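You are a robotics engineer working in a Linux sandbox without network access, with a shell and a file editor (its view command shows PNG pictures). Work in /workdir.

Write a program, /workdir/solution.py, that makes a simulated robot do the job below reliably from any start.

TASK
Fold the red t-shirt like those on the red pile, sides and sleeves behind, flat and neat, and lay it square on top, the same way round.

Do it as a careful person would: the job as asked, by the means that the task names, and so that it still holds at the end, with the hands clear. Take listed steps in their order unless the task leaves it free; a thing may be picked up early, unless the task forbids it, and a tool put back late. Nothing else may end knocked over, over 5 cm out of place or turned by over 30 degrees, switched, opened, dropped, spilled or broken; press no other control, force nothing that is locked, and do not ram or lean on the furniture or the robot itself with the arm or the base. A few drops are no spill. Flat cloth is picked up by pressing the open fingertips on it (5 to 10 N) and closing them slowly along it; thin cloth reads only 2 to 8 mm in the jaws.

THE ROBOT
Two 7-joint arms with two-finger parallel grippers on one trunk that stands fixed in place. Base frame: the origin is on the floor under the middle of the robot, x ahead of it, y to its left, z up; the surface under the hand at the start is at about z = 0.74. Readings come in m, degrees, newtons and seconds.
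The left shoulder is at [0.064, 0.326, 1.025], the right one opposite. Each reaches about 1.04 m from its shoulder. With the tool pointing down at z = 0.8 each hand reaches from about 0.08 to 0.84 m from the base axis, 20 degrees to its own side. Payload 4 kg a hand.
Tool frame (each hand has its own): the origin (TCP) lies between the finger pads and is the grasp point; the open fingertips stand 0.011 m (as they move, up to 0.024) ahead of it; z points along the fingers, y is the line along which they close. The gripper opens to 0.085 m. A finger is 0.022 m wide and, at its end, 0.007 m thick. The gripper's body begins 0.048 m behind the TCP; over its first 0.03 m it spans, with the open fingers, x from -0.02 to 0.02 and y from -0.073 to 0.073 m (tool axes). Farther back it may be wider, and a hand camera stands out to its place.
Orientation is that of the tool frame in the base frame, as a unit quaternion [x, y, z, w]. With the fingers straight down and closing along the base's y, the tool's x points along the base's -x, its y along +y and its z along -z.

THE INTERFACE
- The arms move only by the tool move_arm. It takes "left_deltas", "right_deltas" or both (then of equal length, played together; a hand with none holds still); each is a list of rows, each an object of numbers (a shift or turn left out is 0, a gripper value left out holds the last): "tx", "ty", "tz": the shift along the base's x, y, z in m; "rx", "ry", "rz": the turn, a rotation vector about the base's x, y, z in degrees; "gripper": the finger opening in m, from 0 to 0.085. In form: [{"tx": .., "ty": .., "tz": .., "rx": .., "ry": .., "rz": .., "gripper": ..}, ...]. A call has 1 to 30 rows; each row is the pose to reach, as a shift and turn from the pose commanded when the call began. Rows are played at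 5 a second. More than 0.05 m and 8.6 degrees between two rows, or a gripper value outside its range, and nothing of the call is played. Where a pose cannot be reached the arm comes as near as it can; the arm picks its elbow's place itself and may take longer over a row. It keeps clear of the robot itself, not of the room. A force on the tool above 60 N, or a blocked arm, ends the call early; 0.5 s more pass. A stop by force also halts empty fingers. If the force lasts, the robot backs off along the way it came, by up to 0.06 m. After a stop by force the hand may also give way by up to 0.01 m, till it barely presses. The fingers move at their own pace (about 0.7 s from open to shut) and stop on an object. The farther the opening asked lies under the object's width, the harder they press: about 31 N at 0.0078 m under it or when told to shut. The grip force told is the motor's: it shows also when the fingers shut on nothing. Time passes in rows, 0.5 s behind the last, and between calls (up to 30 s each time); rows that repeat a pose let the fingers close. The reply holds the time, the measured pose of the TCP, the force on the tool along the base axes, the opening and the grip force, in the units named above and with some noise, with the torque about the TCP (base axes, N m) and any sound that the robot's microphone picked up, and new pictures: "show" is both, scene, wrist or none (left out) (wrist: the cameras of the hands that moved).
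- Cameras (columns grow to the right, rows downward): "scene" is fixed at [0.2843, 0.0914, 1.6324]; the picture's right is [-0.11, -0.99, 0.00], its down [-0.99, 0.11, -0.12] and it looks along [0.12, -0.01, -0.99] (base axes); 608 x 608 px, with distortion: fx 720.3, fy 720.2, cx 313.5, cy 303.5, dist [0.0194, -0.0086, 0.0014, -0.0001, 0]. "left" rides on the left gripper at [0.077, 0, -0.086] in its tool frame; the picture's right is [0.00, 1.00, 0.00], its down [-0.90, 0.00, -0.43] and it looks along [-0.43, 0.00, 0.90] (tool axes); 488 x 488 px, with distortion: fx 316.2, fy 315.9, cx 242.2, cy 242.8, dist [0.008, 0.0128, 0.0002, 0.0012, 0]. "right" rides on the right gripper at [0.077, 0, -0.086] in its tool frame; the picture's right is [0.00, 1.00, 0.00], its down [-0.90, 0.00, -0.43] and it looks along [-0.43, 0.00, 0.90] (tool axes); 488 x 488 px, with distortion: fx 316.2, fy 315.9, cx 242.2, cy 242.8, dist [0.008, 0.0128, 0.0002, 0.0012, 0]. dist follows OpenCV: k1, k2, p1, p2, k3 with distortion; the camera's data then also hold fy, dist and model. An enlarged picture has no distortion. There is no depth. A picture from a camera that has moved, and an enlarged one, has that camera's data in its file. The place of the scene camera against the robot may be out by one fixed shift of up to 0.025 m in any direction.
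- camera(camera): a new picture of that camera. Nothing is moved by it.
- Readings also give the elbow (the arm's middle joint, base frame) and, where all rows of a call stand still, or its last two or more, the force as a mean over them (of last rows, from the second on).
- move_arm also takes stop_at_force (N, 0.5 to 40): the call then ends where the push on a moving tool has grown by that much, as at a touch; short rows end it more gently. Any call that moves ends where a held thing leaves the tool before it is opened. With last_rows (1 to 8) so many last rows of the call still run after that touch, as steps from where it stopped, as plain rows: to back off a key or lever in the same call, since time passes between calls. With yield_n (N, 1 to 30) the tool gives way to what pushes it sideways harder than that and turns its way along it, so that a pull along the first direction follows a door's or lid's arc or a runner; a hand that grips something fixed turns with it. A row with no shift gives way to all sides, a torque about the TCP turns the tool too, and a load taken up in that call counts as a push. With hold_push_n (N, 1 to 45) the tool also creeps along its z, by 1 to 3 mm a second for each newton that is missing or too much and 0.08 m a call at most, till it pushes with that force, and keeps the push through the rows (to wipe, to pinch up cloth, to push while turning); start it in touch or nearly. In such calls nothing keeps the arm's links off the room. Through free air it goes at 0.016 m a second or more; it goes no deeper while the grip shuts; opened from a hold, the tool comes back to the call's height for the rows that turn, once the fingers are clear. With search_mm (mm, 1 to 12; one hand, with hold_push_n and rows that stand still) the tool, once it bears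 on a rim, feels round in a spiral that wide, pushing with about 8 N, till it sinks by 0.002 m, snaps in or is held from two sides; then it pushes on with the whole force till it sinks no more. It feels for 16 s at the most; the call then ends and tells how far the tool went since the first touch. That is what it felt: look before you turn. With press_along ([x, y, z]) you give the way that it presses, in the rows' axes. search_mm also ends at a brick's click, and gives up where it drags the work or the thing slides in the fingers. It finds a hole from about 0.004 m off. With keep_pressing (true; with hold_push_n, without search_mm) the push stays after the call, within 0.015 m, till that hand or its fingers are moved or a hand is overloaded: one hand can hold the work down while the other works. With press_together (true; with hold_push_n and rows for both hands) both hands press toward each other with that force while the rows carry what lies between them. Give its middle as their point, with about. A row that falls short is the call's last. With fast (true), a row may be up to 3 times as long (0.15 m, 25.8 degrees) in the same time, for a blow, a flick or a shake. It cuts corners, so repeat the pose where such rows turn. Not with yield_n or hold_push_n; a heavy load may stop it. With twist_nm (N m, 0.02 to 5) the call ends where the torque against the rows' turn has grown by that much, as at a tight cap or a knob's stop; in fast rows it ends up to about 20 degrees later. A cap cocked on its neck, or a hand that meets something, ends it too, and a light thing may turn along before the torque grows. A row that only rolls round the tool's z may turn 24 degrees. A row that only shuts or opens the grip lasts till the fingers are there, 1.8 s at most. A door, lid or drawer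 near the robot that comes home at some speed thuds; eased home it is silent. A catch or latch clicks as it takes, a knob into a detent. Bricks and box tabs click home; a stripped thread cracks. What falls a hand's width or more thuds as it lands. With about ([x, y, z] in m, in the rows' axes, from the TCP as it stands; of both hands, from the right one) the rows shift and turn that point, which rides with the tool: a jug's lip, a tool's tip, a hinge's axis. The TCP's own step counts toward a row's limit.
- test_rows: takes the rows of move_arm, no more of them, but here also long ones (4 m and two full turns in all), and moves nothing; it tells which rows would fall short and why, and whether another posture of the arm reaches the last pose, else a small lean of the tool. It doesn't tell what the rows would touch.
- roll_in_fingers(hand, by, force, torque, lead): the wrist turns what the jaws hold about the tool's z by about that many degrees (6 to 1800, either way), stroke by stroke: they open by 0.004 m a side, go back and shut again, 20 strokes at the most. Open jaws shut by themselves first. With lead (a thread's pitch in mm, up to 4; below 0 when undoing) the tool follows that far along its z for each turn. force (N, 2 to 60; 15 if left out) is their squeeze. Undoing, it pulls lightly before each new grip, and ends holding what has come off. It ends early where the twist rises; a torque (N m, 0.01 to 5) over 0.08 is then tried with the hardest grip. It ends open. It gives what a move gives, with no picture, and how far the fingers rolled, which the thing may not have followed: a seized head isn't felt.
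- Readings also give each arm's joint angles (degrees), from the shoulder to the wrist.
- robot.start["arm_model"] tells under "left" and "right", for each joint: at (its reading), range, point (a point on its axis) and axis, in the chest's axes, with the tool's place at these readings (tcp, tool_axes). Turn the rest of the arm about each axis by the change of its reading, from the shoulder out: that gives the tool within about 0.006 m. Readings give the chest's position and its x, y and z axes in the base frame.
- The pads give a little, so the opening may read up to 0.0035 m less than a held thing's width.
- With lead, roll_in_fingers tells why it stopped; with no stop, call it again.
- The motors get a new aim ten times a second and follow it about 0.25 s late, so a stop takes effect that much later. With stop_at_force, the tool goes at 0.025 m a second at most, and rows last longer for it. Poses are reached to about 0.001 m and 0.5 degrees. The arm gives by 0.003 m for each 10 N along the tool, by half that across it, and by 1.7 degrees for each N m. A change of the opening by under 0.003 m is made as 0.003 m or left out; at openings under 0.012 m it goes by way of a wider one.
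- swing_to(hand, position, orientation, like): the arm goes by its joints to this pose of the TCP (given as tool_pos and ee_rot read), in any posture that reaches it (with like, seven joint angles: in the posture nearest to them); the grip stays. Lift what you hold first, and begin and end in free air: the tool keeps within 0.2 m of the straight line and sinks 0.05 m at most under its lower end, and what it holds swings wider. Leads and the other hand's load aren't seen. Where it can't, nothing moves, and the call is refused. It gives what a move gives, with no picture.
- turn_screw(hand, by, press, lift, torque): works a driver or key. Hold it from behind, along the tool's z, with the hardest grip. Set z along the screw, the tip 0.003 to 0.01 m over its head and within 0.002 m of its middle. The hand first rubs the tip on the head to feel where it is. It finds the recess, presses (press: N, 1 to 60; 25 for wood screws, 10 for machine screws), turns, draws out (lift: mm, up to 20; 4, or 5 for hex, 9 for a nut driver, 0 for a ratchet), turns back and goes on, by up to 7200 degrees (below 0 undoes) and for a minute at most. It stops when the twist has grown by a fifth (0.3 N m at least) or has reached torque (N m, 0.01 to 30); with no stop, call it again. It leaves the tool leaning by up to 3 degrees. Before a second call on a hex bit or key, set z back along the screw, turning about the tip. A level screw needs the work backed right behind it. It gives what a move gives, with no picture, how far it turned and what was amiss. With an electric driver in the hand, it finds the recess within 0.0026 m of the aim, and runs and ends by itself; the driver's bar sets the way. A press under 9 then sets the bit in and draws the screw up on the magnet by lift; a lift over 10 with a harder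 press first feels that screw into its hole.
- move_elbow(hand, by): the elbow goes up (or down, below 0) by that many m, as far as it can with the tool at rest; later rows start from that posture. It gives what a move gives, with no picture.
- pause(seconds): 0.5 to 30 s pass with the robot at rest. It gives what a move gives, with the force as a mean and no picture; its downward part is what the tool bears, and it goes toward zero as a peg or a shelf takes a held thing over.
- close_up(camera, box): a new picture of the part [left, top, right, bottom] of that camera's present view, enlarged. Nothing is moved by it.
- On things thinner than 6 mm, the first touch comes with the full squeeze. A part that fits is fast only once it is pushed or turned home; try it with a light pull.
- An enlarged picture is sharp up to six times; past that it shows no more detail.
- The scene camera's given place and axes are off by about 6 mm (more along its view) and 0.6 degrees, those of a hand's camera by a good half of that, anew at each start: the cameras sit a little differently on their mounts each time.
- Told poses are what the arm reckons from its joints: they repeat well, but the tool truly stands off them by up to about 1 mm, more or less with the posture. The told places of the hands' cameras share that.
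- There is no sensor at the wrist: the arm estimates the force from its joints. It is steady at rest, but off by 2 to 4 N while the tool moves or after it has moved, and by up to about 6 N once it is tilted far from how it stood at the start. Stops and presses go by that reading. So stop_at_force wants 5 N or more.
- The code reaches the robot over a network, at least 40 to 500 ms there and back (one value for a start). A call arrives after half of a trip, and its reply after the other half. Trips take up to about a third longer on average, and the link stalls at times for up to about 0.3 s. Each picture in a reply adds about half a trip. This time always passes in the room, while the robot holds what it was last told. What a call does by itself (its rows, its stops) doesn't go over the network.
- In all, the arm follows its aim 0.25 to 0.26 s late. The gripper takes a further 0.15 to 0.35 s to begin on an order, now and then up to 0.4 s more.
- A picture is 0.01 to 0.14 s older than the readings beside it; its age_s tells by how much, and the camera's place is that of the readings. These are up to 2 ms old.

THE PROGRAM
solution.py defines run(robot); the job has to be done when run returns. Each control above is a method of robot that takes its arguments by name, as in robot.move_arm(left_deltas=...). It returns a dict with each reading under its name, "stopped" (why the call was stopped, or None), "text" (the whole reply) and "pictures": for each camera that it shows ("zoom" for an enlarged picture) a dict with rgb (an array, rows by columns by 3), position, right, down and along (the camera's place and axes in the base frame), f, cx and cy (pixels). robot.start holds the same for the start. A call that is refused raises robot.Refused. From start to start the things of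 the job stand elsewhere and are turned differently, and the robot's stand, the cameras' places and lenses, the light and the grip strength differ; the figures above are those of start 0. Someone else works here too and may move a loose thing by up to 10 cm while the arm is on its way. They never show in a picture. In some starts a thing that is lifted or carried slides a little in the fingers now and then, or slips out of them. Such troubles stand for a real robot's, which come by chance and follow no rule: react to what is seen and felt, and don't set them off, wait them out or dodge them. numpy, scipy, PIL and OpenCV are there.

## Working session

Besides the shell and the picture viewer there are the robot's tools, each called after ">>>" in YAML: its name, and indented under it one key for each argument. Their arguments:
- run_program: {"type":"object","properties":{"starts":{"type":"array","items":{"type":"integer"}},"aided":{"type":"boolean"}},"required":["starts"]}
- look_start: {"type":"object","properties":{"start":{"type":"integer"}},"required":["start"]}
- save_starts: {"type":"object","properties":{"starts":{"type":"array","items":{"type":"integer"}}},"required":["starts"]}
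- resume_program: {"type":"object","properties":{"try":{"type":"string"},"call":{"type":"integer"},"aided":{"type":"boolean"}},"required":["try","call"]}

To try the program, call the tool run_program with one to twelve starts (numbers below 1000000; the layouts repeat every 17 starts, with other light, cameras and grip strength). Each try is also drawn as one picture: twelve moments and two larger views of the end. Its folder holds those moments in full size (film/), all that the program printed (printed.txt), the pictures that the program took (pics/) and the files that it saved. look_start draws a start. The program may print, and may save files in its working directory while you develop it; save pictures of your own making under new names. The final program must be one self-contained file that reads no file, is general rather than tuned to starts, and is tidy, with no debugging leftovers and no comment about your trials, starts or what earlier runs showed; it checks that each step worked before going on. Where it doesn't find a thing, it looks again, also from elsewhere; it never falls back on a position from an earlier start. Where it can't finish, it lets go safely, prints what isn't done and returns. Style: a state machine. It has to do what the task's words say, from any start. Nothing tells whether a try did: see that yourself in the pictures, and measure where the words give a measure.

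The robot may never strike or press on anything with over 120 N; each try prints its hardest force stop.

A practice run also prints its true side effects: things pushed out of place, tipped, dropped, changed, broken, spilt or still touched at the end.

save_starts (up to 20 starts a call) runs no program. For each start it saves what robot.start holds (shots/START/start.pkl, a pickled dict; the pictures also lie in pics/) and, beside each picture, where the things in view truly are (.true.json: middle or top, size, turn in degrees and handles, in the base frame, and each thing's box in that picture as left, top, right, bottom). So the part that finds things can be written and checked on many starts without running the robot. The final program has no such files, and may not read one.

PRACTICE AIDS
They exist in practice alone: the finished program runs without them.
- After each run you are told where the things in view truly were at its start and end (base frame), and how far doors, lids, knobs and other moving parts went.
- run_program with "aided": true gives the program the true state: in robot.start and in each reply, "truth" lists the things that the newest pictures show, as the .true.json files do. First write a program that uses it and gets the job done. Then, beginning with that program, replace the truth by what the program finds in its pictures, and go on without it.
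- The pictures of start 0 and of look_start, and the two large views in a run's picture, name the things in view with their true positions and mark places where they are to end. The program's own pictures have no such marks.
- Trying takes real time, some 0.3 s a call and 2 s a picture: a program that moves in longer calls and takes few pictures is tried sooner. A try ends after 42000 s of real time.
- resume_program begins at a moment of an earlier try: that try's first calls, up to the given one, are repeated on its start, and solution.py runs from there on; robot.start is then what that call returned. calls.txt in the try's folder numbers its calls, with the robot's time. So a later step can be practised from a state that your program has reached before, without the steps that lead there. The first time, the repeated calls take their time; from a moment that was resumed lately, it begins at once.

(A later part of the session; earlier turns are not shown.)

View /workdir/o.png

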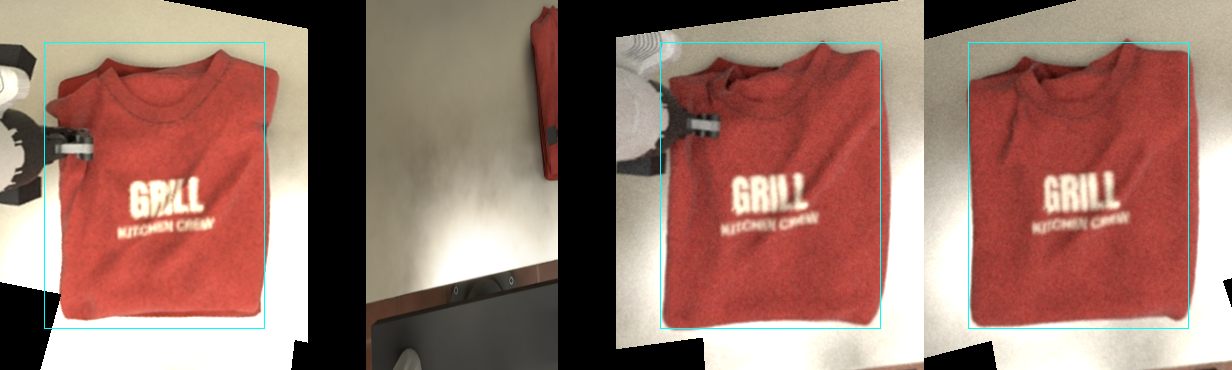

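```bash
cd /workdir; cat src/e_job.py; cat src/f_run.py; cat dev/final.sh
```

```text
# ---------------------------------------------------------------- the job

PILE_TOP = 0.039
PACKET_TOP = 0.06
HALF = 0.353                    # from the collar's points to the cross fold
SIDE_FOLD = (0.149, 0.147)      # from the shirt's middle to its left fold, at the collar and at the cross fold
DIAGONAL = Lay(span=0.68, hang=0.56, reach=0.76, drop=0.07, collar="right")
SIDEWAYS = Lay(span=0.62, hang=0.6, reach=0.85, drop=0.035, collar="right")

MOST_SECONDS = 800              # for the whole job
MOST_MISSES = 3                 # plain repeats of one step
MOST_SETBACKS = 7               # setbacks in a row
MOST_LAYS = 3                   # times that the folded shirt is laid on the pile before it is spread anew
MOST_FOLDS = 2                  # times that it is folded

# The way of the hand that the shirt hangs from: how far it is past the place where the lower end lands, and how high.
TRAILING = [(-0.16, 0.6), (-0.16, 0.812), (-0.06, 0.78), (0.16, 0.68), (0.64, 0.3)]
SHORT = 0.64                    # the share of that way for a shirt that is not held by a corner

# The way of the left fold over the pile: how far its collar end and its other end are to the left of
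# the pile's middle, and how high they are above its top.
HANGING = [(0.2, 0.2, 0.55), (0.15, 0.15, 0.5)]
TO_RIGHT = [(0.08, 0.09, 0.489), (-0.02, 0.0, 0.395), (-0.11, -0.09, 0.29), (-0.15, -0.295, 0.24)]
TO_LEFT = [(0.014, -0.006, 0.121), (0.08, 0.091, 0.05), (0.105, 0.127, 0.025)]
LAG = 0.008                     # how far toward the cross fold it is held on its way to the right
PATS = [(-0.12, -0.105), (-0.02, -0.105), (0.08, -0.105), (0.09, 0.11), (-0.12, 0.11)]


class Job(Bench):
    """The states of the job; each one does its step and names the next."""

    def __init__(self, robot):
        super().__init__(robot)
        self.home = None            # where the pile belongs
        self.berth = None           # where it stands while the shirt is spread
        self.pile_mark = None       # the place, slant and height of its print
        self.packet_mark = None     # the same for the shirt, once it lies on the pile
        self.print_area = None
        self.first = None           # the hand that the shirt hangs from
        self.by_corner = False      # whether that hand holds one of its corners
        self.spreads = 0            # how often it has been taken by a corner
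        self.way = -1               # whether it is to be laid away from the robot (1) or toward it (-1)
        self.shoulder = "right"     # the hand that holds its shoulder
        self.taken_face_up = True   # if not, the held sleeve comes to lie on its front
        self.piece = None           # where it lies folded in half
        self.side_line = None       # the middle of that piece and the ends of its left fold, as last pinched
        self.turn = 0.0             # how far it is to be turned on the way
        self.offset = 0.0           # how far the middle of the held fold lies from the shirt's, toward the collar
        self.folds = 0
        self.lays = 0
        self.loose_end = None       # the pinch with which the right hand takes the shirt on the pile again
        self.fault = None           # what is amiss with the shirt on the pile
        self.failed = None          # the state that had the last setback
        self.setbacks = 0

    # ---- finding things

    def scan(self):
        """Pictures of everything in front of the robot."""
        sides = {"left": 0.36, "right": -0.36}
        for hand, y in sides.items():
            self.arms.swing(hand, Pose((0.4, y, 1.3), yaw=180, lean=20))
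        pictures = []
        for x, lean in ((0.38, 12), (0.62, 35)):
            self.go({h: Pose((x, y, 1.3), 180, OPEN, lean) for h, y in sides.items()}, show="wrist")
            pictures += self.arms.pictures(HANDS)
        return pictures

    def survey(self):
        """Finds the table, the crumpled shirt and the pile."""
        pictures = self.scan()
        further = [("right", (0.4, -0.8)), ("right", (0.75, -0.7)), ("right", (0.2, -0.8)), ("left", (0.5, 0.0))]
        for _ in range(7):
            view = TopView(pictures, self.level, cell=0.004)
            blobs = view.blobs()
            cut = [blob.centre for blob in blobs[:2] if not blob.whole]
            if len(blobs) >= 2 and not cut:
                pile, shirt = sorted(blobs[:2], key=lambda blob: fit_packet(blob).misfit)
                self.table, left_seen = find_table(view, shirt, pile)
                if left_seen:
                    self.spot = shirt.centre
                    self.measure_pile(fit_packet(pile).centre)
                    return self.make_room
                if self.table:
                    cut = [self.table.point(-0.05, 0.3)]
            if not cut and not further:
                break
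            hand, place = ("left" if cut[0][1] > 0 else "right", cut[0]) if cut else further.pop(0)
            pictures += self.look({hand: np.array(place)})
        raise GiveUp("the table, the shirt and the pile were not all found")

    def look_at_pile(self, centre):
        return self.look({"right": centre}, height=0.45, left=self.aside("left"))

    def measure_pile(self, near):
        pictures = self.look_at_pile(near)
        blobs = TopView(pictures, self.level + 0.03, near - 0.36, near + 0.36, 0.002).blobs(self.table)
        if not blobs:
            raise Missed("the pile is not where it was seen")
        blob = min(blobs, key=lambda blob: norm(blob.centre - near))
        self.pile = self.home = self.berth = fit_packet(blob)
        self.print_area = blob.print_area
        self.pile_mark = self.mark_on_pile(pictures, PILE_TOP)
        if self.pile_mark is None:
            raise Missed("no print is in view on the pile")

    def mark_on_pile(self, pictures, height, place=(-0.02, 0.0)):
        """Where the topmost print on the pile is, in the pile's axes, how it is turned and its height."""
        near = self.pile.point(*place)
        blobs = TopView(pictures, self.level + height, near - 0.3, near + 0.3, 0.002).blobs(self.table)
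        mark = blobs[0].mark(near) if blobs else None
        return mark and (np.array(self.pile.local(mark[0])), wrap(mark[1] - heading(self.pile.side), 180), height)

    def track_pile(self):
        """Finds the pile anew by its topmost print."""
        place, slant, height = self.packet_mark or self.pile_mark
        for aside in (0, -0.12, 0.12):
            mark = self.mark_on_pile(self.look_at_pile(self.pile.point(0, aside)), height, place + [0, aside])
            if mark:
                turned = self.pile.moved(0, mark[1] - slant)
                self.pile = turned.moved(self.pile.point(*mark[0]) - turned.point(*place))
                return
        raise Missed("no print is in view on the pile")

    def slide_pile(self, goal):
        """Slides the pile to this place, stretch by stretch, and checks where it has got to."""
        for _ in range(4):
            shift = goal - self.pile.centre
            if abs(shift @ self.pile.side) < 0.022:
                break
            side = heading(self.pile.side)
            way = toward(side + np.clip(wrap(heading(shift) - side, 180), -35, 35))
            self.push_pile(way * (shift @ way) / np.ceil(norm(shift) / 0.33), 25 if self.packet_mark else 0)
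            self.track_pile()

    def make_room(self):
        """Slides the pile to the right if the right hand would not reach a shirt that is spread beside it."""
        along = self.table.local(self.pile.corners())[0]
        shifts = np.arange(0, max(self.table.length + 0.02 - along.max(), 0.01), 0.01)
        shoulders = self.table.point(along.min() + shifts - 0.36, 0.47)
        shift = shifts[np.argmin(np.maximum(self.arms["right"].radius(shoulders), 0.895))]
        if shift > 0.06:
            self.slide_pile(self.pile.centre + min(shift + 0.04, shifts[-1]) * self.table.along)
        self.berth = self.pile
        if min(self.plan_half(side)[0] for side in (1, -1)) > 0.6:
            raise GiveUp("too little of the table lies in reach of both hands")
        return self.take_corner

    # ---- spreading the shirt

    def take_corner(self):
        """One hand takes the corner that stands out most from the crumpled shirt, but none by which it
        has just been laid down in vain."""
        hand = "left" if self.beyond("left", self.spot, 0.86) == 0 else "right"
        pictures = self.look({hand: self.spot}, height=0.42, **{other(hand): self.aside(other(hand))})
        heap = self.cloth(pictures, self.spot, height=0.006, cell=0.002)
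        hidden = heap.view.sample(heap.view.grow(heap.view.seen, -0.015), heap.outline) < 0.5
        tried = (norm(heap.outline[:, None] - self.let_go) < 0.14).any(1)
        tip = heap.sharpest(5 * np.maximum(self.beyond(hand, heap.outline, 0.82) - 0.08, 0) + hidden + 0.5 * tried
                            + (self.table.margin(heap.outline) < 0.01) + (self.pile.distance(heap.outline) < 0.04))
        self.pinch({hand: (*heap.grip_for(tip, 0.032), 0.032)}, thick=0.008)
        self.spreads, self.let_go = self.spreads + 1, self.let_go[:0]
        self.first, self.by_corner = hand, self.spreads % 3 != 0
        return self.take_opposite

    def plan_strip(self, first):
        """Where the lower end of the shirt that hangs from this hand is to land, and the way in
        which the hand goes on from there."""
        plans, tails = [], self.places()
        parked = self.aside("left", wide=True).pos[:2]
        for angle in range(-45, 46, 15):
            way = toward(heading(self.table.along) + angle) * (-1 if first == "left" else 1)
            start, end = tails + TRAILING[0][0] * way, tails + TRAILING[-1][0] * way
            cost = (3 * (self.beyond(first, start, 0.81) + self.beyond(first, end, 0.8)
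                         + self.beyond(other(first), tails + 0.12 * way, 0.6)
                         + 2 * (first == "right") * np.maximum(0.3 - norm(start - parked), 0))
                    + 4 * sum(np.maximum(gap - self.room(tails + run * way), 0)
                              for run, gap in ((-0.16, 0.06), (0, 0.14), (0.15, 0.12), (0.3, 0.08), (0.5, 0.05)))
                    + 0.1 * norm(tails + 0.2 * way - [0.45, 0]) + 0.002 * abs(angle))
            plans.append((cost.min(), tails[cost.argmin()], way))
        return min(plans, key=lambda plan: plan[0])[1:]

    def trail(self, tail, way, share):
        """Lays out the lower end of the hanging shirt. Gives its tip, or None if it ends too far on."""
        first, second = self.first, other(self.first)
        parked = self.aside(second, wide=True)
        if norm(self.arms.pos(second) - parked.pos) > 0.05:
            self.go({second: parked})
        rising, hanging, *trailing = (self.carrying(first, tail + share * run * way, share * height, -way)
                                      for run, height in TRAILING)
        lifted = self.arms.pose[first].raised(0.1 * (self.arms.pos(first)[2] < self.level + 0.3))
        self.go({first: [lifted, rising, hanging]}, step=[0.05, 0.08, 0.03], rest=3)
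        self.go({first: trailing}, step=[0.04, 0.05, 0.06])
        guess = tail + (0.1 - 0.3 * (1 - share)) * way
        pictures = self.look({second: guess}, height=0.33)
        try:
            tip = self.cloth(pictures, guess, reach=0.3).tip(-way)[0]
        except Setback:
            return None
        return tip if (tip - tail) @ way < 0.25 else None

    def take_opposite(self):
        """Hangs the shirt from one hand and lays out its lower end; the other hand takes the tip.
        Unless the first hand surely has a corner, the same is done once more from that tip."""
        first, second = self.first, other(self.first)
        tail, way = self.plan_strip(first)
        self.spot = tail + 0.2 * way
        tip = self.trail(tail, way, 1)
        if tip is None or (tip - tail) @ way > 0.12:
            self.by_corner = False
        if tip is None:
            tip = self.trail(tail, way, SHORT)
        if tip is None:
            raise Setback("the shirt's lower end is not in view")
        self.pinch_tip(second, tip, -way)
        if self.by_corner:
            return self.lay_diagonal
        self.release([first])
        self.first, self.by_corner = second, True
        return self.take_opposite

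    def lay_diagonal(self):
        """Held by opposite corners and laid down, the shirt shows its collar and one whole side."""
        def shoulder_reach(lanes):
            return 3 * (self.beyond("left", lanes.point(-0.03, 0.45), 0.89)
                        + self.beyond("right", lanes.point(0.03, 0.45), 0.89))
        self.hang_and_lay(DIAGONAL, -1, shoulder_reach)
        return self.inspect

    def overview(self, backs=(0.16, -0.16), height=0.003):
        """The whole shirt, from several places above it."""
        pictures = []
        for _ in range(3):
            for back in backs:
                middle = self.spot + back * self.table.back
                pictures += self.look({"left": middle - 0.2 * self.table.along,
                                       "right": middle + 0.2 * self.table.along}, 0.48)
            shirt = self.cloth(pictures, self.spot, reach=0.65, height=height)
            self.spot = shirt.centre
            if shirt.whole:
                break
        self.arms.settle()
        return shirt

    def inspect(self):
        """Looks how the shirt lies, and takes it by what lies open."""
        shirt = self.overview()
        sides = find_sides(shirt) if shirt.area > 0.12 else []
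        for side in sides:
            line = self.taken_face_up and side.doubt < 0.018 and self.half_line(shirt, side.top)
            if line:
                self.take_half_line(*line)
                return self.fold_in_half
        sides = [side for side in sides if side.doubt < (0.014 if side.open_hem else 0.0108)]
        if not sides:
            return self.take_corner
        self.take_side(shirt, min(sides, key=lambda side: side.doubt + 0.001 * side.top.out @ self.table.back
                                  + 0.002 * (not side.open_hem)))
        return self.lay_by_side

    def take_side(self, shirt, side):
        """Takes the shoulder and the hem's corner of one side."""
        top = side.top
        shoulder = shirt.edge(top.point((0.2, 0.56)), top.up) - 0.024 * top.up
        hem = side.corner + 0.02 * unit(shirt.points[norm(shirt.points - side.corner) < 0.04].mean(0) - side.corner)
        left, right = sorted((hem, shoulder), key=heading, reverse=True)
        self.pinch({"left": (left, right - left, 0.05), "right": (right, left - right, 0.05)})
        self.shoulder = "left" if left is shoulder else "right"
        self.taken_face_up = shirt.print_area > 0.0005
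        self.way = int(np.sign(top.out @ left_of(right - left))) * (1 if self.taken_face_up else -1)

    def lay_by_side(self):
        """Held by the shoulder and the hem's corner of one side, the shirt is laid flat, face up."""
< truncated lines 277-318 >
...orners()).min(), 0) * (pile is not places[0])
                    + 10 * max(0.29 - self.arms["right"].radius(pile.point(-0.15, 0.14)), 0))
        return min(places, key=cost)

    def plan_half(self, side):
        """Where to lay the shirt folded in half: a frame at the middle of the fold that looks to the
        collar, after a measure of how awkward that is. The left hand holds the shirt's left edge if
        `side` is 1, its right edge if -1."""
        pile = self.working_place()
        origins = self.places()
        rim = np.array([(-0.24, 0.3), (-0.24, -0.015), (0.245, -0.015), (0.245, 0.3), (0.08, 0.355), (-0.08, 0.355)])
        plans = []
        for angle in range(-40, 131, 5):
            frames = Frame(origins, toward(heading(self.table.back) + angle))
            cost = 0.0
            for up, radius, weight in ((0, 0.85, 1), (0.33, 0.88, 2)):
                left, right = frames.point(-0.23 * side, up), frames.point(0.23 * side, up)
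                cost += weight * (self.beyond("left", left, radius) + self.beyond("right", right, radius)
                                  + self.crossing(left, right))
            left, right = frames.point(-0.155, 0.275), frames.point(-0.145, 0.01)
            cost += 2 * (self.beyond("left", left, 0.72) + self.beyond("right", right, 0.72))
            cost += self.crossing(left, right)
            cost += 6 * np.maximum(0.04 - np.minimum(self.table.margin(left), self.table.margin(right)), 0)
            cost += 2 * sum(np.maximum(0.02 - self.table.margin(frames.point(*place)), 0) for place in rim)
            gap = np.min([pile.distance(frames.point(*place)) for place in along_line(*rim, rim[0])[::5]], 0)
            cost += 8 * np.maximum(0.035 - gap, 0) + 0.5 * np.maximum(0.02 - pile.distance(frames.point(0.32, 0.2)), 0)
            cost += 3 * np.maximum(0.25 - (pile.centre - frames.point(0, 0.18)) @ self.table.along, 0)
            cost += 0.02 * norm(frames.point(0, 0.18) - self.spot) + 0.0001 * abs(angle - 45 * (1 - side))
            plans.append((cost.min(), Frame(origins[cost.argmin()], frames.back)))
        return min(plans, key=lambda plan: plan[0])

    def take_half_line(self, ends, up):
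        right, left = sorted(ends, key=lambda xy: xy @ self.table.back + 0.5 * heading(xy) / 180)
        along = unit(right - left)
        side = np.sign(left_of(along) @ up)
        self.piece = self.plan_half(side)[1]
        self.turn = wrap(heading(side * self.piece.along) + 90) - wrap(heading(along) + 90)
        places = {}
        for hand, end, sign in (("left", left, 1), ("right", right, -1)):
            stations = [self.piece.point(-sign * side * 0.23, up) for up in (0.33, 0)]
            xy, inward = end + 0.02 * sign * along, sign * along
            places[hand] = xy, inward, 0.05, self.turning_yaw(hand, xy, stations, inward, self.turn)
        self.pinch(places)

    def climb(self, goal, height, stretch):
        """Stations that lift what both hands hold off the table, turn it and take it to this place."""
        middle, span = self.arms.grasp("left") + self.held() / 2, self.span() + stretch
        steps = ((0, 0, 0.17), (0.12, 0.05, 0.53), (0.35, 0.22, 0.9), (0.6, 0.45, 1), (0.82, 0.72, 1), (1, 1, 1))
        return [self.abreast(middle + way * (goal - middle), toward(heading(self.held()) + share * self.turn),
                             span, lift * height) for way, share, lift in steps]

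    def fold_in_half(self):
        """Lifts the shirt by the line of its cross fold and lays it down with the collar's half on top."""
        piece = self.piece
        self.spot = piece.point(0, 0.18)
        self.go(self.through(*self.climb(piece.point(0, 0.34), 0.415, 0.015)), step=0.06, rest=3)
        along, span = unit(self.held()), self.span()
        self.go(self.through(*(self.abreast(piece.point(0, up), along, span - slack, height) for up, height, slack in
                               ((0.31, 0.335, 0), (0.04, 0.043, 0), (0, 0.018, 0.015)))), step=0.05)
        self.release(HANDS)
        return self.fetch_pile

    def measure_half(self):
        """The shirt folded in half: its outline, and the packet that its side folds will make."""
        shirt = self.overview(backs=(0.06, -0.1), height=0.006)
        mark = shirt.mark(self.piece.point(0, 0.16))
        if mark is None:
            raise Setback("the shirt folded in half does not show its print")
        up = self.piece.back
        across = np.linspace(-0.17, 0.17, 9)
        for _ in range(2):
            fold = np.array([shirt.edge(mark[0] + side * left_of(up) - 0.08 * up, -up) for side in across])
            slope, foot = np.polyfit(across, fold, 1)
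            up = -left_of(unit(slope))
        bow = norm(fold - foot - across[:, None] * slope).max()
        top = Pattern(mark[0] - Pattern.PRINT * up, heading(up), 1).refined(shirt, Pattern.COLLAR)
        neck = top.point((0, Pattern.NECK[1]))
        if (top.misfit(shirt, Pattern.COLLAR) > 0.006 or bow > 0.018 or not -0.02 < norm(neck - foot) - HALF < 0.03
                or abs((neck - foot) @ left_of(up)) > 0.035):
            raise Setback("the cross fold is not neat")
        return shirt, Packet((neck + foot) / 2, unit(neck - foot), self.pile.width, norm(neck - foot))

    # ---- the side folds, made on the pile

    def fetch_pile(self):
        """Slides the pile to where both hands reach over it, if they do not where it stands."""
        self.measure_half()
        before = self.pile.centre
        self.track_pile()
        moved = self.pile.centre - before
        if norm(moved) > 0.04:
            self.home, self.berth = self.home.moved(moved), self.berth.moved(moved)
        self.slide_pile(self.working_place().centre)
        return self.take_side_line

    def take_side_line(self):
        """Takes both ends of the line of the left side's fold, with all the layers. A pinch that got too
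        few of them has raised that line as a ridge, so the next one takes the same ridge."""
        shirt, packet = self.measure_half()
        up = packet.up
        if self.misses and norm(packet.centre - self.side_line[0]) < 0.05:
            top, bottom, openings = self.side_line[1] - 0.015 * up, self.side_line[2], (0.05, 0.035)
        else:
            top = shirt.edge(packet.point(0, SIDE_FOLD[0]), up) - 0.045 * up
            bottom = shirt.edge(packet.point(0, SIDE_FOLD[1]), -up) + 0.022 * up
            openings = 0.075, 0.05
        self.side_line = packet.centre, top, bottom
        turn = wrap(heading(self.pile.up) + 10 - heading(top - bottom))
        places = {}
        for hand, xy, sign, opening in zip(HANDS, (top, bottom), (1, -1), openings):
            stations = [self.pile.point(sign * 0.14, side) for side in (-0.14, 0.14)]
            places[hand] = xy, sign * (bottom - top), opening, self.turning_yaw(hand, xy, stations, up, turn)
        self.pinch(places, thick=0.006, least={"left": 0.0055}, firm=4)
        self.offset = packet.local(self.arms.grasp("left") + self.held() / 2)[0] + 0.007
        self.folds, self.lays = self.folds + 1, 0
        return self.lay_on_pile

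    def lay_on_pile(self):
        """The shirt hangs from its left fold. Its lower end is laid on the pile to the right and the
        rest back over it to the left, so that both sides end up behind. The left hand keeps its hold."""
        span = self.span()
        self.lays += 1
        self.turn = wrap(heading(self.pile.up) - heading(-self.held()))

        def stations(way, offset, stretch=0.008):
            return [self.between(*self.over_pile(self.pile, offset, span + stretch, station)) for station in way]
        side, _, height = HANGING[0]
        rising = self.climb(self.pile.point(self.offset - LAG, side), PILE_TOP + height, 0.008)
        self.go(self.through(*rising), step=0.06, rest=3)
        self.go(self.through(*stations(HANGING[1:] + TO_RIGHT, self.offset - LAG)), step=0.04)
        self.go(self.through(*stations(TO_LEFT[:-1], self.offset), *stations(TO_LEFT[-1:], self.offset, 0)), step=0.035)
        self.loose_end = (self.arms.grasp("right") + 0.003 * self.pile.side, -self.held(), 0.04,
                          self.arms.pose["right"].yaw)
        self.release(["right"], 0.045)
        return self.check_packet

    def judge_packet(self, pictures):
        """Notes what is amiss with the shirt on the pile. Gives how far it overhangs at both ends."""
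        pile = self.pile
        view = TopView(pictures, self.level + PACKET_TOP - 0.008, pile.centre - 0.35, pile.centre + 0.35, 0.002)
        blobs = [blob for blob in view.blobs(self.table, rim=0.04) if blob.depth(pile.centre) > 0.03]
        if not blobs:
            raise Missed("the pile is not in view")
        up, side = pile.local(blobs[0].outline)
        ends = np.maximum([up.max() - pile.length / 2, -up.min() - pile.length / 2], 0)
        edge = (side < 0) & (np.abs(up) < 0.4 * pile.length)
        bow = np.abs(side[edge] - np.polyval(np.polyfit(up[edge], side[edge], 1), up[edge])).max()
        collar = side[np.argmax(np.where(side < -0.03, up + 0.15 * side, -1))] + Pattern.NECK[0]
        mark = self.mark_on_pile(pictures, PACKET_TOP)
        if mark is None:
            self.fault = "its print does not show"
        elif abs(collar) > 0.028:
            self.fault = "its collar is not in the middle"
        elif np.any(ends > [0.03, 0.025]) or np.abs(side).max() - pile.width / 2 > 0.025 or bow > 0.016:
            self.fault = "it sticks out over the pile"
        elif np.any(np.abs(mark[0] - self.pile_mark[0] - [0.01, 0]) > 0.024) or abs(mark[1] - self.pile_mark[1]) > 15:
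            self.fault = "it does not lie square on the pile"
        else:
            self.fault = None
        return ends

    def check_packet(self):
        """Looks whether the shirt lies neatly on the pile; if not, it is laid or even folded anew."""
        ends = self.judge_packet(self.look({"right": self.pile.point(-0.03, -0.05)}, height=0.45))
        self.offset -= np.clip((ends[0] - ends[1]) / 2, -0.012, 0.012)
        if self.fault and self.lays < MOST_LAYS and ends.sum() < 0.042:
            return self.take_again
        if self.fault and self.folds < MOST_FOLDS:
            raise Setback(f"the shirt is not folded neatly: {self.fault}")
        return self.smooth

    def take_again(self):
        """The right hand takes its end of the left fold again, so that the shirt can be laid anew."""
        self.pinch({"right": self.loose_end}, thick=PACKET_TOP + 0.005)
        return self.lay_on_pile

    def smooth(self):
        """Lets go of the shirt and pats its folds flat."""
        self.release(["left"], 0.045)
        self.go({"left": self.aside("left")})
        self.pat([self.pile.point(*place) for place in PATS], self.pile.up)
        return self.check_pile

    def check_pile(self):
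        """Looks at the finished pile, and notes where its print is."""
        self.arms.settle()
        pictures = self.look_at_pile(self.pile.point(-0.02, -0.03 * self.misses))
        self.judge_packet(pictures)
        if self.fault and self.folds < MOST_FOLDS:
            return self.take_off
        self.packet_mark = self.mark_on_pile(pictures, PACKET_TOP)
        if self.packet_mark is None:
            raise Missed("no print is in view on the pile")
        return self.return_pile

    def take_off(self):
        """Takes hold of a shirt that has come undone on the pile, so that it can be spread anew."""
        self.pinch({"right": self.loose_end}, thick=PACKET_TOP + 0.005)
        raise Setback(f"the shirt is not folded neatly: {self.fault}")

    def return_pile(self):
        """Slides the pile back to where it stood."""
        if self.setbacks:
            self.track_pile()
        self.slide_pile(self.home.centre)
        if norm(self.pile.centre - self.home.centre) > 0.05:
            raise GiveUp("the pile is not back in its place")
        if self.fault:
            raise GiveUp(f"the shirt is not folded neatly: {self.fault}")
        return None

    # ---- the state machine

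    def recover(self):
        """Frees the hands after a setback and finds the shirt anew. A hand that still holds it goes
        on with it, if there is room."""
        arms = self.arms
        again = {self.survey: self.survey, self.make_room: self.make_room, self.smooth: self.check_pile,
                 self.check_pile: self.check_pile, self.return_pile: self.return_pile}.get(self.failed)
        keeper = next((hand for hand in HANDS if arms.holds(hand) and not again), None)
        for hand in HANDS:
            if hand != keeper:
                self.release([hand])
                self.park(hand)
        if again:
            return again
        if keeper and self.setbacks < 3 and norm(self.pile.centre - self.berth.centre) < 0.04:
            arms.settle()
            self.first, self.by_corner = keeper, self.by_corner and self.failed == self.take_opposite
            return self.take_opposite
        if keeper:
            self.let_down(keeper, self.spot)
        self.slide_pile(self.berth.centre)
        self.spot = self.cloth(self.scan(), self.spot, reach=0.9, cell=0.004).centre
        return self.take_corner if keeper or self.failed == self.inspect else self.inspect

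    def step(self, state):
        """Does one state, and gives the one that follows it."""
        print(f"{self.arms.reading['time_s']:5.0f} s  {state.__name__.replace('_', ' ')}")
        try:
            following = state()
        except Setback as setback:
            print(f"         setback: {setback}")
            self.setbacks += 1
            if self.setbacks > MOST_SETBACKS:
                raise GiveUp(str(setback)) from setback
            if isinstance(setback, Missed) and self.misses < MOST_MISSES:
                self.misses += 1
                return state
            self.misses = 0
            self.failed = self.failed if state == self.recover else state
            return self.recover
        self.misses = 0
        if state != self.recover:
            self.setbacks = 0
        return following

    def run(self):
        state = self.survey
        while state:
            if self.arms.reading["time_s"] > MOST_SECONDS:
                raise GiveUp("the shirt was not folded in the time allowed")
            state = self.step(state)

    def wind_up(self):
        """Lets go of the shirt and leaves the pile where it belongs, as far as that can be done."""
        try:
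            self.put_down()
            if self.home:
                self.slide_pile(self.home.centre)
        except Setback as setback:
            print(f"Not tidied up: {setback}.")


def run(robot):
    job = Job(robot)
    try:
        job.run()
    except GiveUp as reason:
        print(f"Not done: {reason}.")
        job.wind_up()
    else:
        print("The shirt lies folded on the pile.")
#!/bin/sh
cd /workdir; cat src/[a-f]*.py > solution.py; python3 -m py_compile solution.py; rm -rf __pycache__
```

```bash
cd /workdir; sed -n 272,322p src/e_job.py; cat dev/sub.py; cat dev/smoke.py | head -80
```

```text
        self.way = int(np.sign(top.out @ left_of(right - left))) * (1 if self.taken_face_up else -1)

    def lay_by_side(self):
        """Held by the shoulder and the hem's corner of one side, the shirt is laid flat, face up."""
        def edge_reach(lanes):
            far, near = (lanes.point(0, -self.way * into) for into in (-0.01, 0.45)[::self.way])
            return 2 * (self.beyond("left", far, 0.84) + self.beyond("right", near, 0.8) + self.crossing(far, near))
        self.hang_and_lay(SIDEWAYS._replace(collar=self.shoulder), self.way, edge_reach)
        return self.inspect

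    # ---- the cross fold

    def half_line(self, shirt, top):
        """Where the line of the cross fold meets the shirt's two edges, and the way to the collar;
        None unless the shirt lies flat with its face up."""
        if shirt.area < 0.275 or shirt.print_area < 0.6 * self.print_area:
            return None
        if norm(shirt.print_points.mean(0) - top.point((0, Pattern.PRINT))) > 0.02:
            return None
        corners = [shirt.outline[np.argmax(shirt.outline @ (0.7 * sign * top.out - top.up))] for sign in (1, -1)]
        neck = top.point((0, Pattern.NECK[1]))
        spine = neck - np.mean(corners, 0)
        up = unit(top.up + unit(spine))
        ends = [shirt.edge(neck - HALF * up, way) for way in (left_of(up), -left_of(up))]
        widths = norm(ends[0] - ends[1]), norm(corners[0] - corners[1])
        bend = wrap(heading(spine) - top.angle)
        return (ends, up) if 0.63 < norm(spine) < 0.73 and abs(bend) < 8 and min(widths) > 0.385 else None

    @staticmethod
    def over_pile(pile, offset, span, station):
        """The places and heights at which the hands hold the left fold at a station of its way."""
        collar, end, height = station
        middle = pile.point(offset, (collar + end) / 2)
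        up = toward(heading(pile.up) + np.degrees(np.arcsin((collar - end) / span)))
        return [(middle + sign * span / 2 * up, PILE_TOP + height) for sign in (1, -1)]

    def working_place(self):
        """The nearest place to which the pile can be slid so that both hands reach all over it."""
        places = [self.berth.moved(shift * unit(-self.table.along - inward * self.table.back))
                  for shift in (0, *np.arange(0.04, 0.6, 0.01)) for inward in (0, 0.1, 0.2)]

        def cost(pile):
            spare = min(self.arms["left"].spare(self.above(*self.over_pile(pile, -0.025, 0.27, station)[0]))
                        for station in TO_RIGHT)
            return (10 * max(0.008 - spare, 0) + norm(pile.centre - self.berth.centre)
                    + 10 * max(0.04 - self.table.margin(pile.corners()).min(), 0) * (pile is not places[0])
                    + 10 * max(0.29 - self.arms["right"].radius(pile.point(-0.15, 0.14)), 0))
        return min(places, key=cost)

    def plan_half(self, side):
        """Where to lay the shirt folded in half: a frame at the middle of the fold that looks to the
def sub(f,*pairs):
    s=open(f).read()
    for a,b in pairs:
        assert s.count(a)==1,(f,a,s.count(a))
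        s=s.replace(a,b)
    open(f,'w').write(s)
import sys,os
sys.path.insert(0,'/workdir/dev')
from fake import *
src=open('/workdir/solution.py').read().replace("not -0.02 < norm(neck - foot) - HALF","not -0.05 < norm(neck - foot) - HALF").replace("bow > 0.018 or","bow > 0.04 or").replace("Pattern.COLLAR) > 0.006","Pattern.COLLAR) > 0.02")
for k in map(int,sys.argv[1:]):
    g={}; exec(compile(src,'/workdir/solution.py','exec'),g); f=Fake(k)
    if os.environ.get('FLAT'):
        def take_corner(job,f=f):
            lane,_=job.plan_lane(g['SIDEWAYS'],1,lambda l:0); job.spot=lane.point(0,-0.2); f.flat(job.spot,g['heading'](lane.along)); return job.inspect
        g['Job'].take_corner=take_corner
    g['run'](f); print(k,'done',round(f.t))
```

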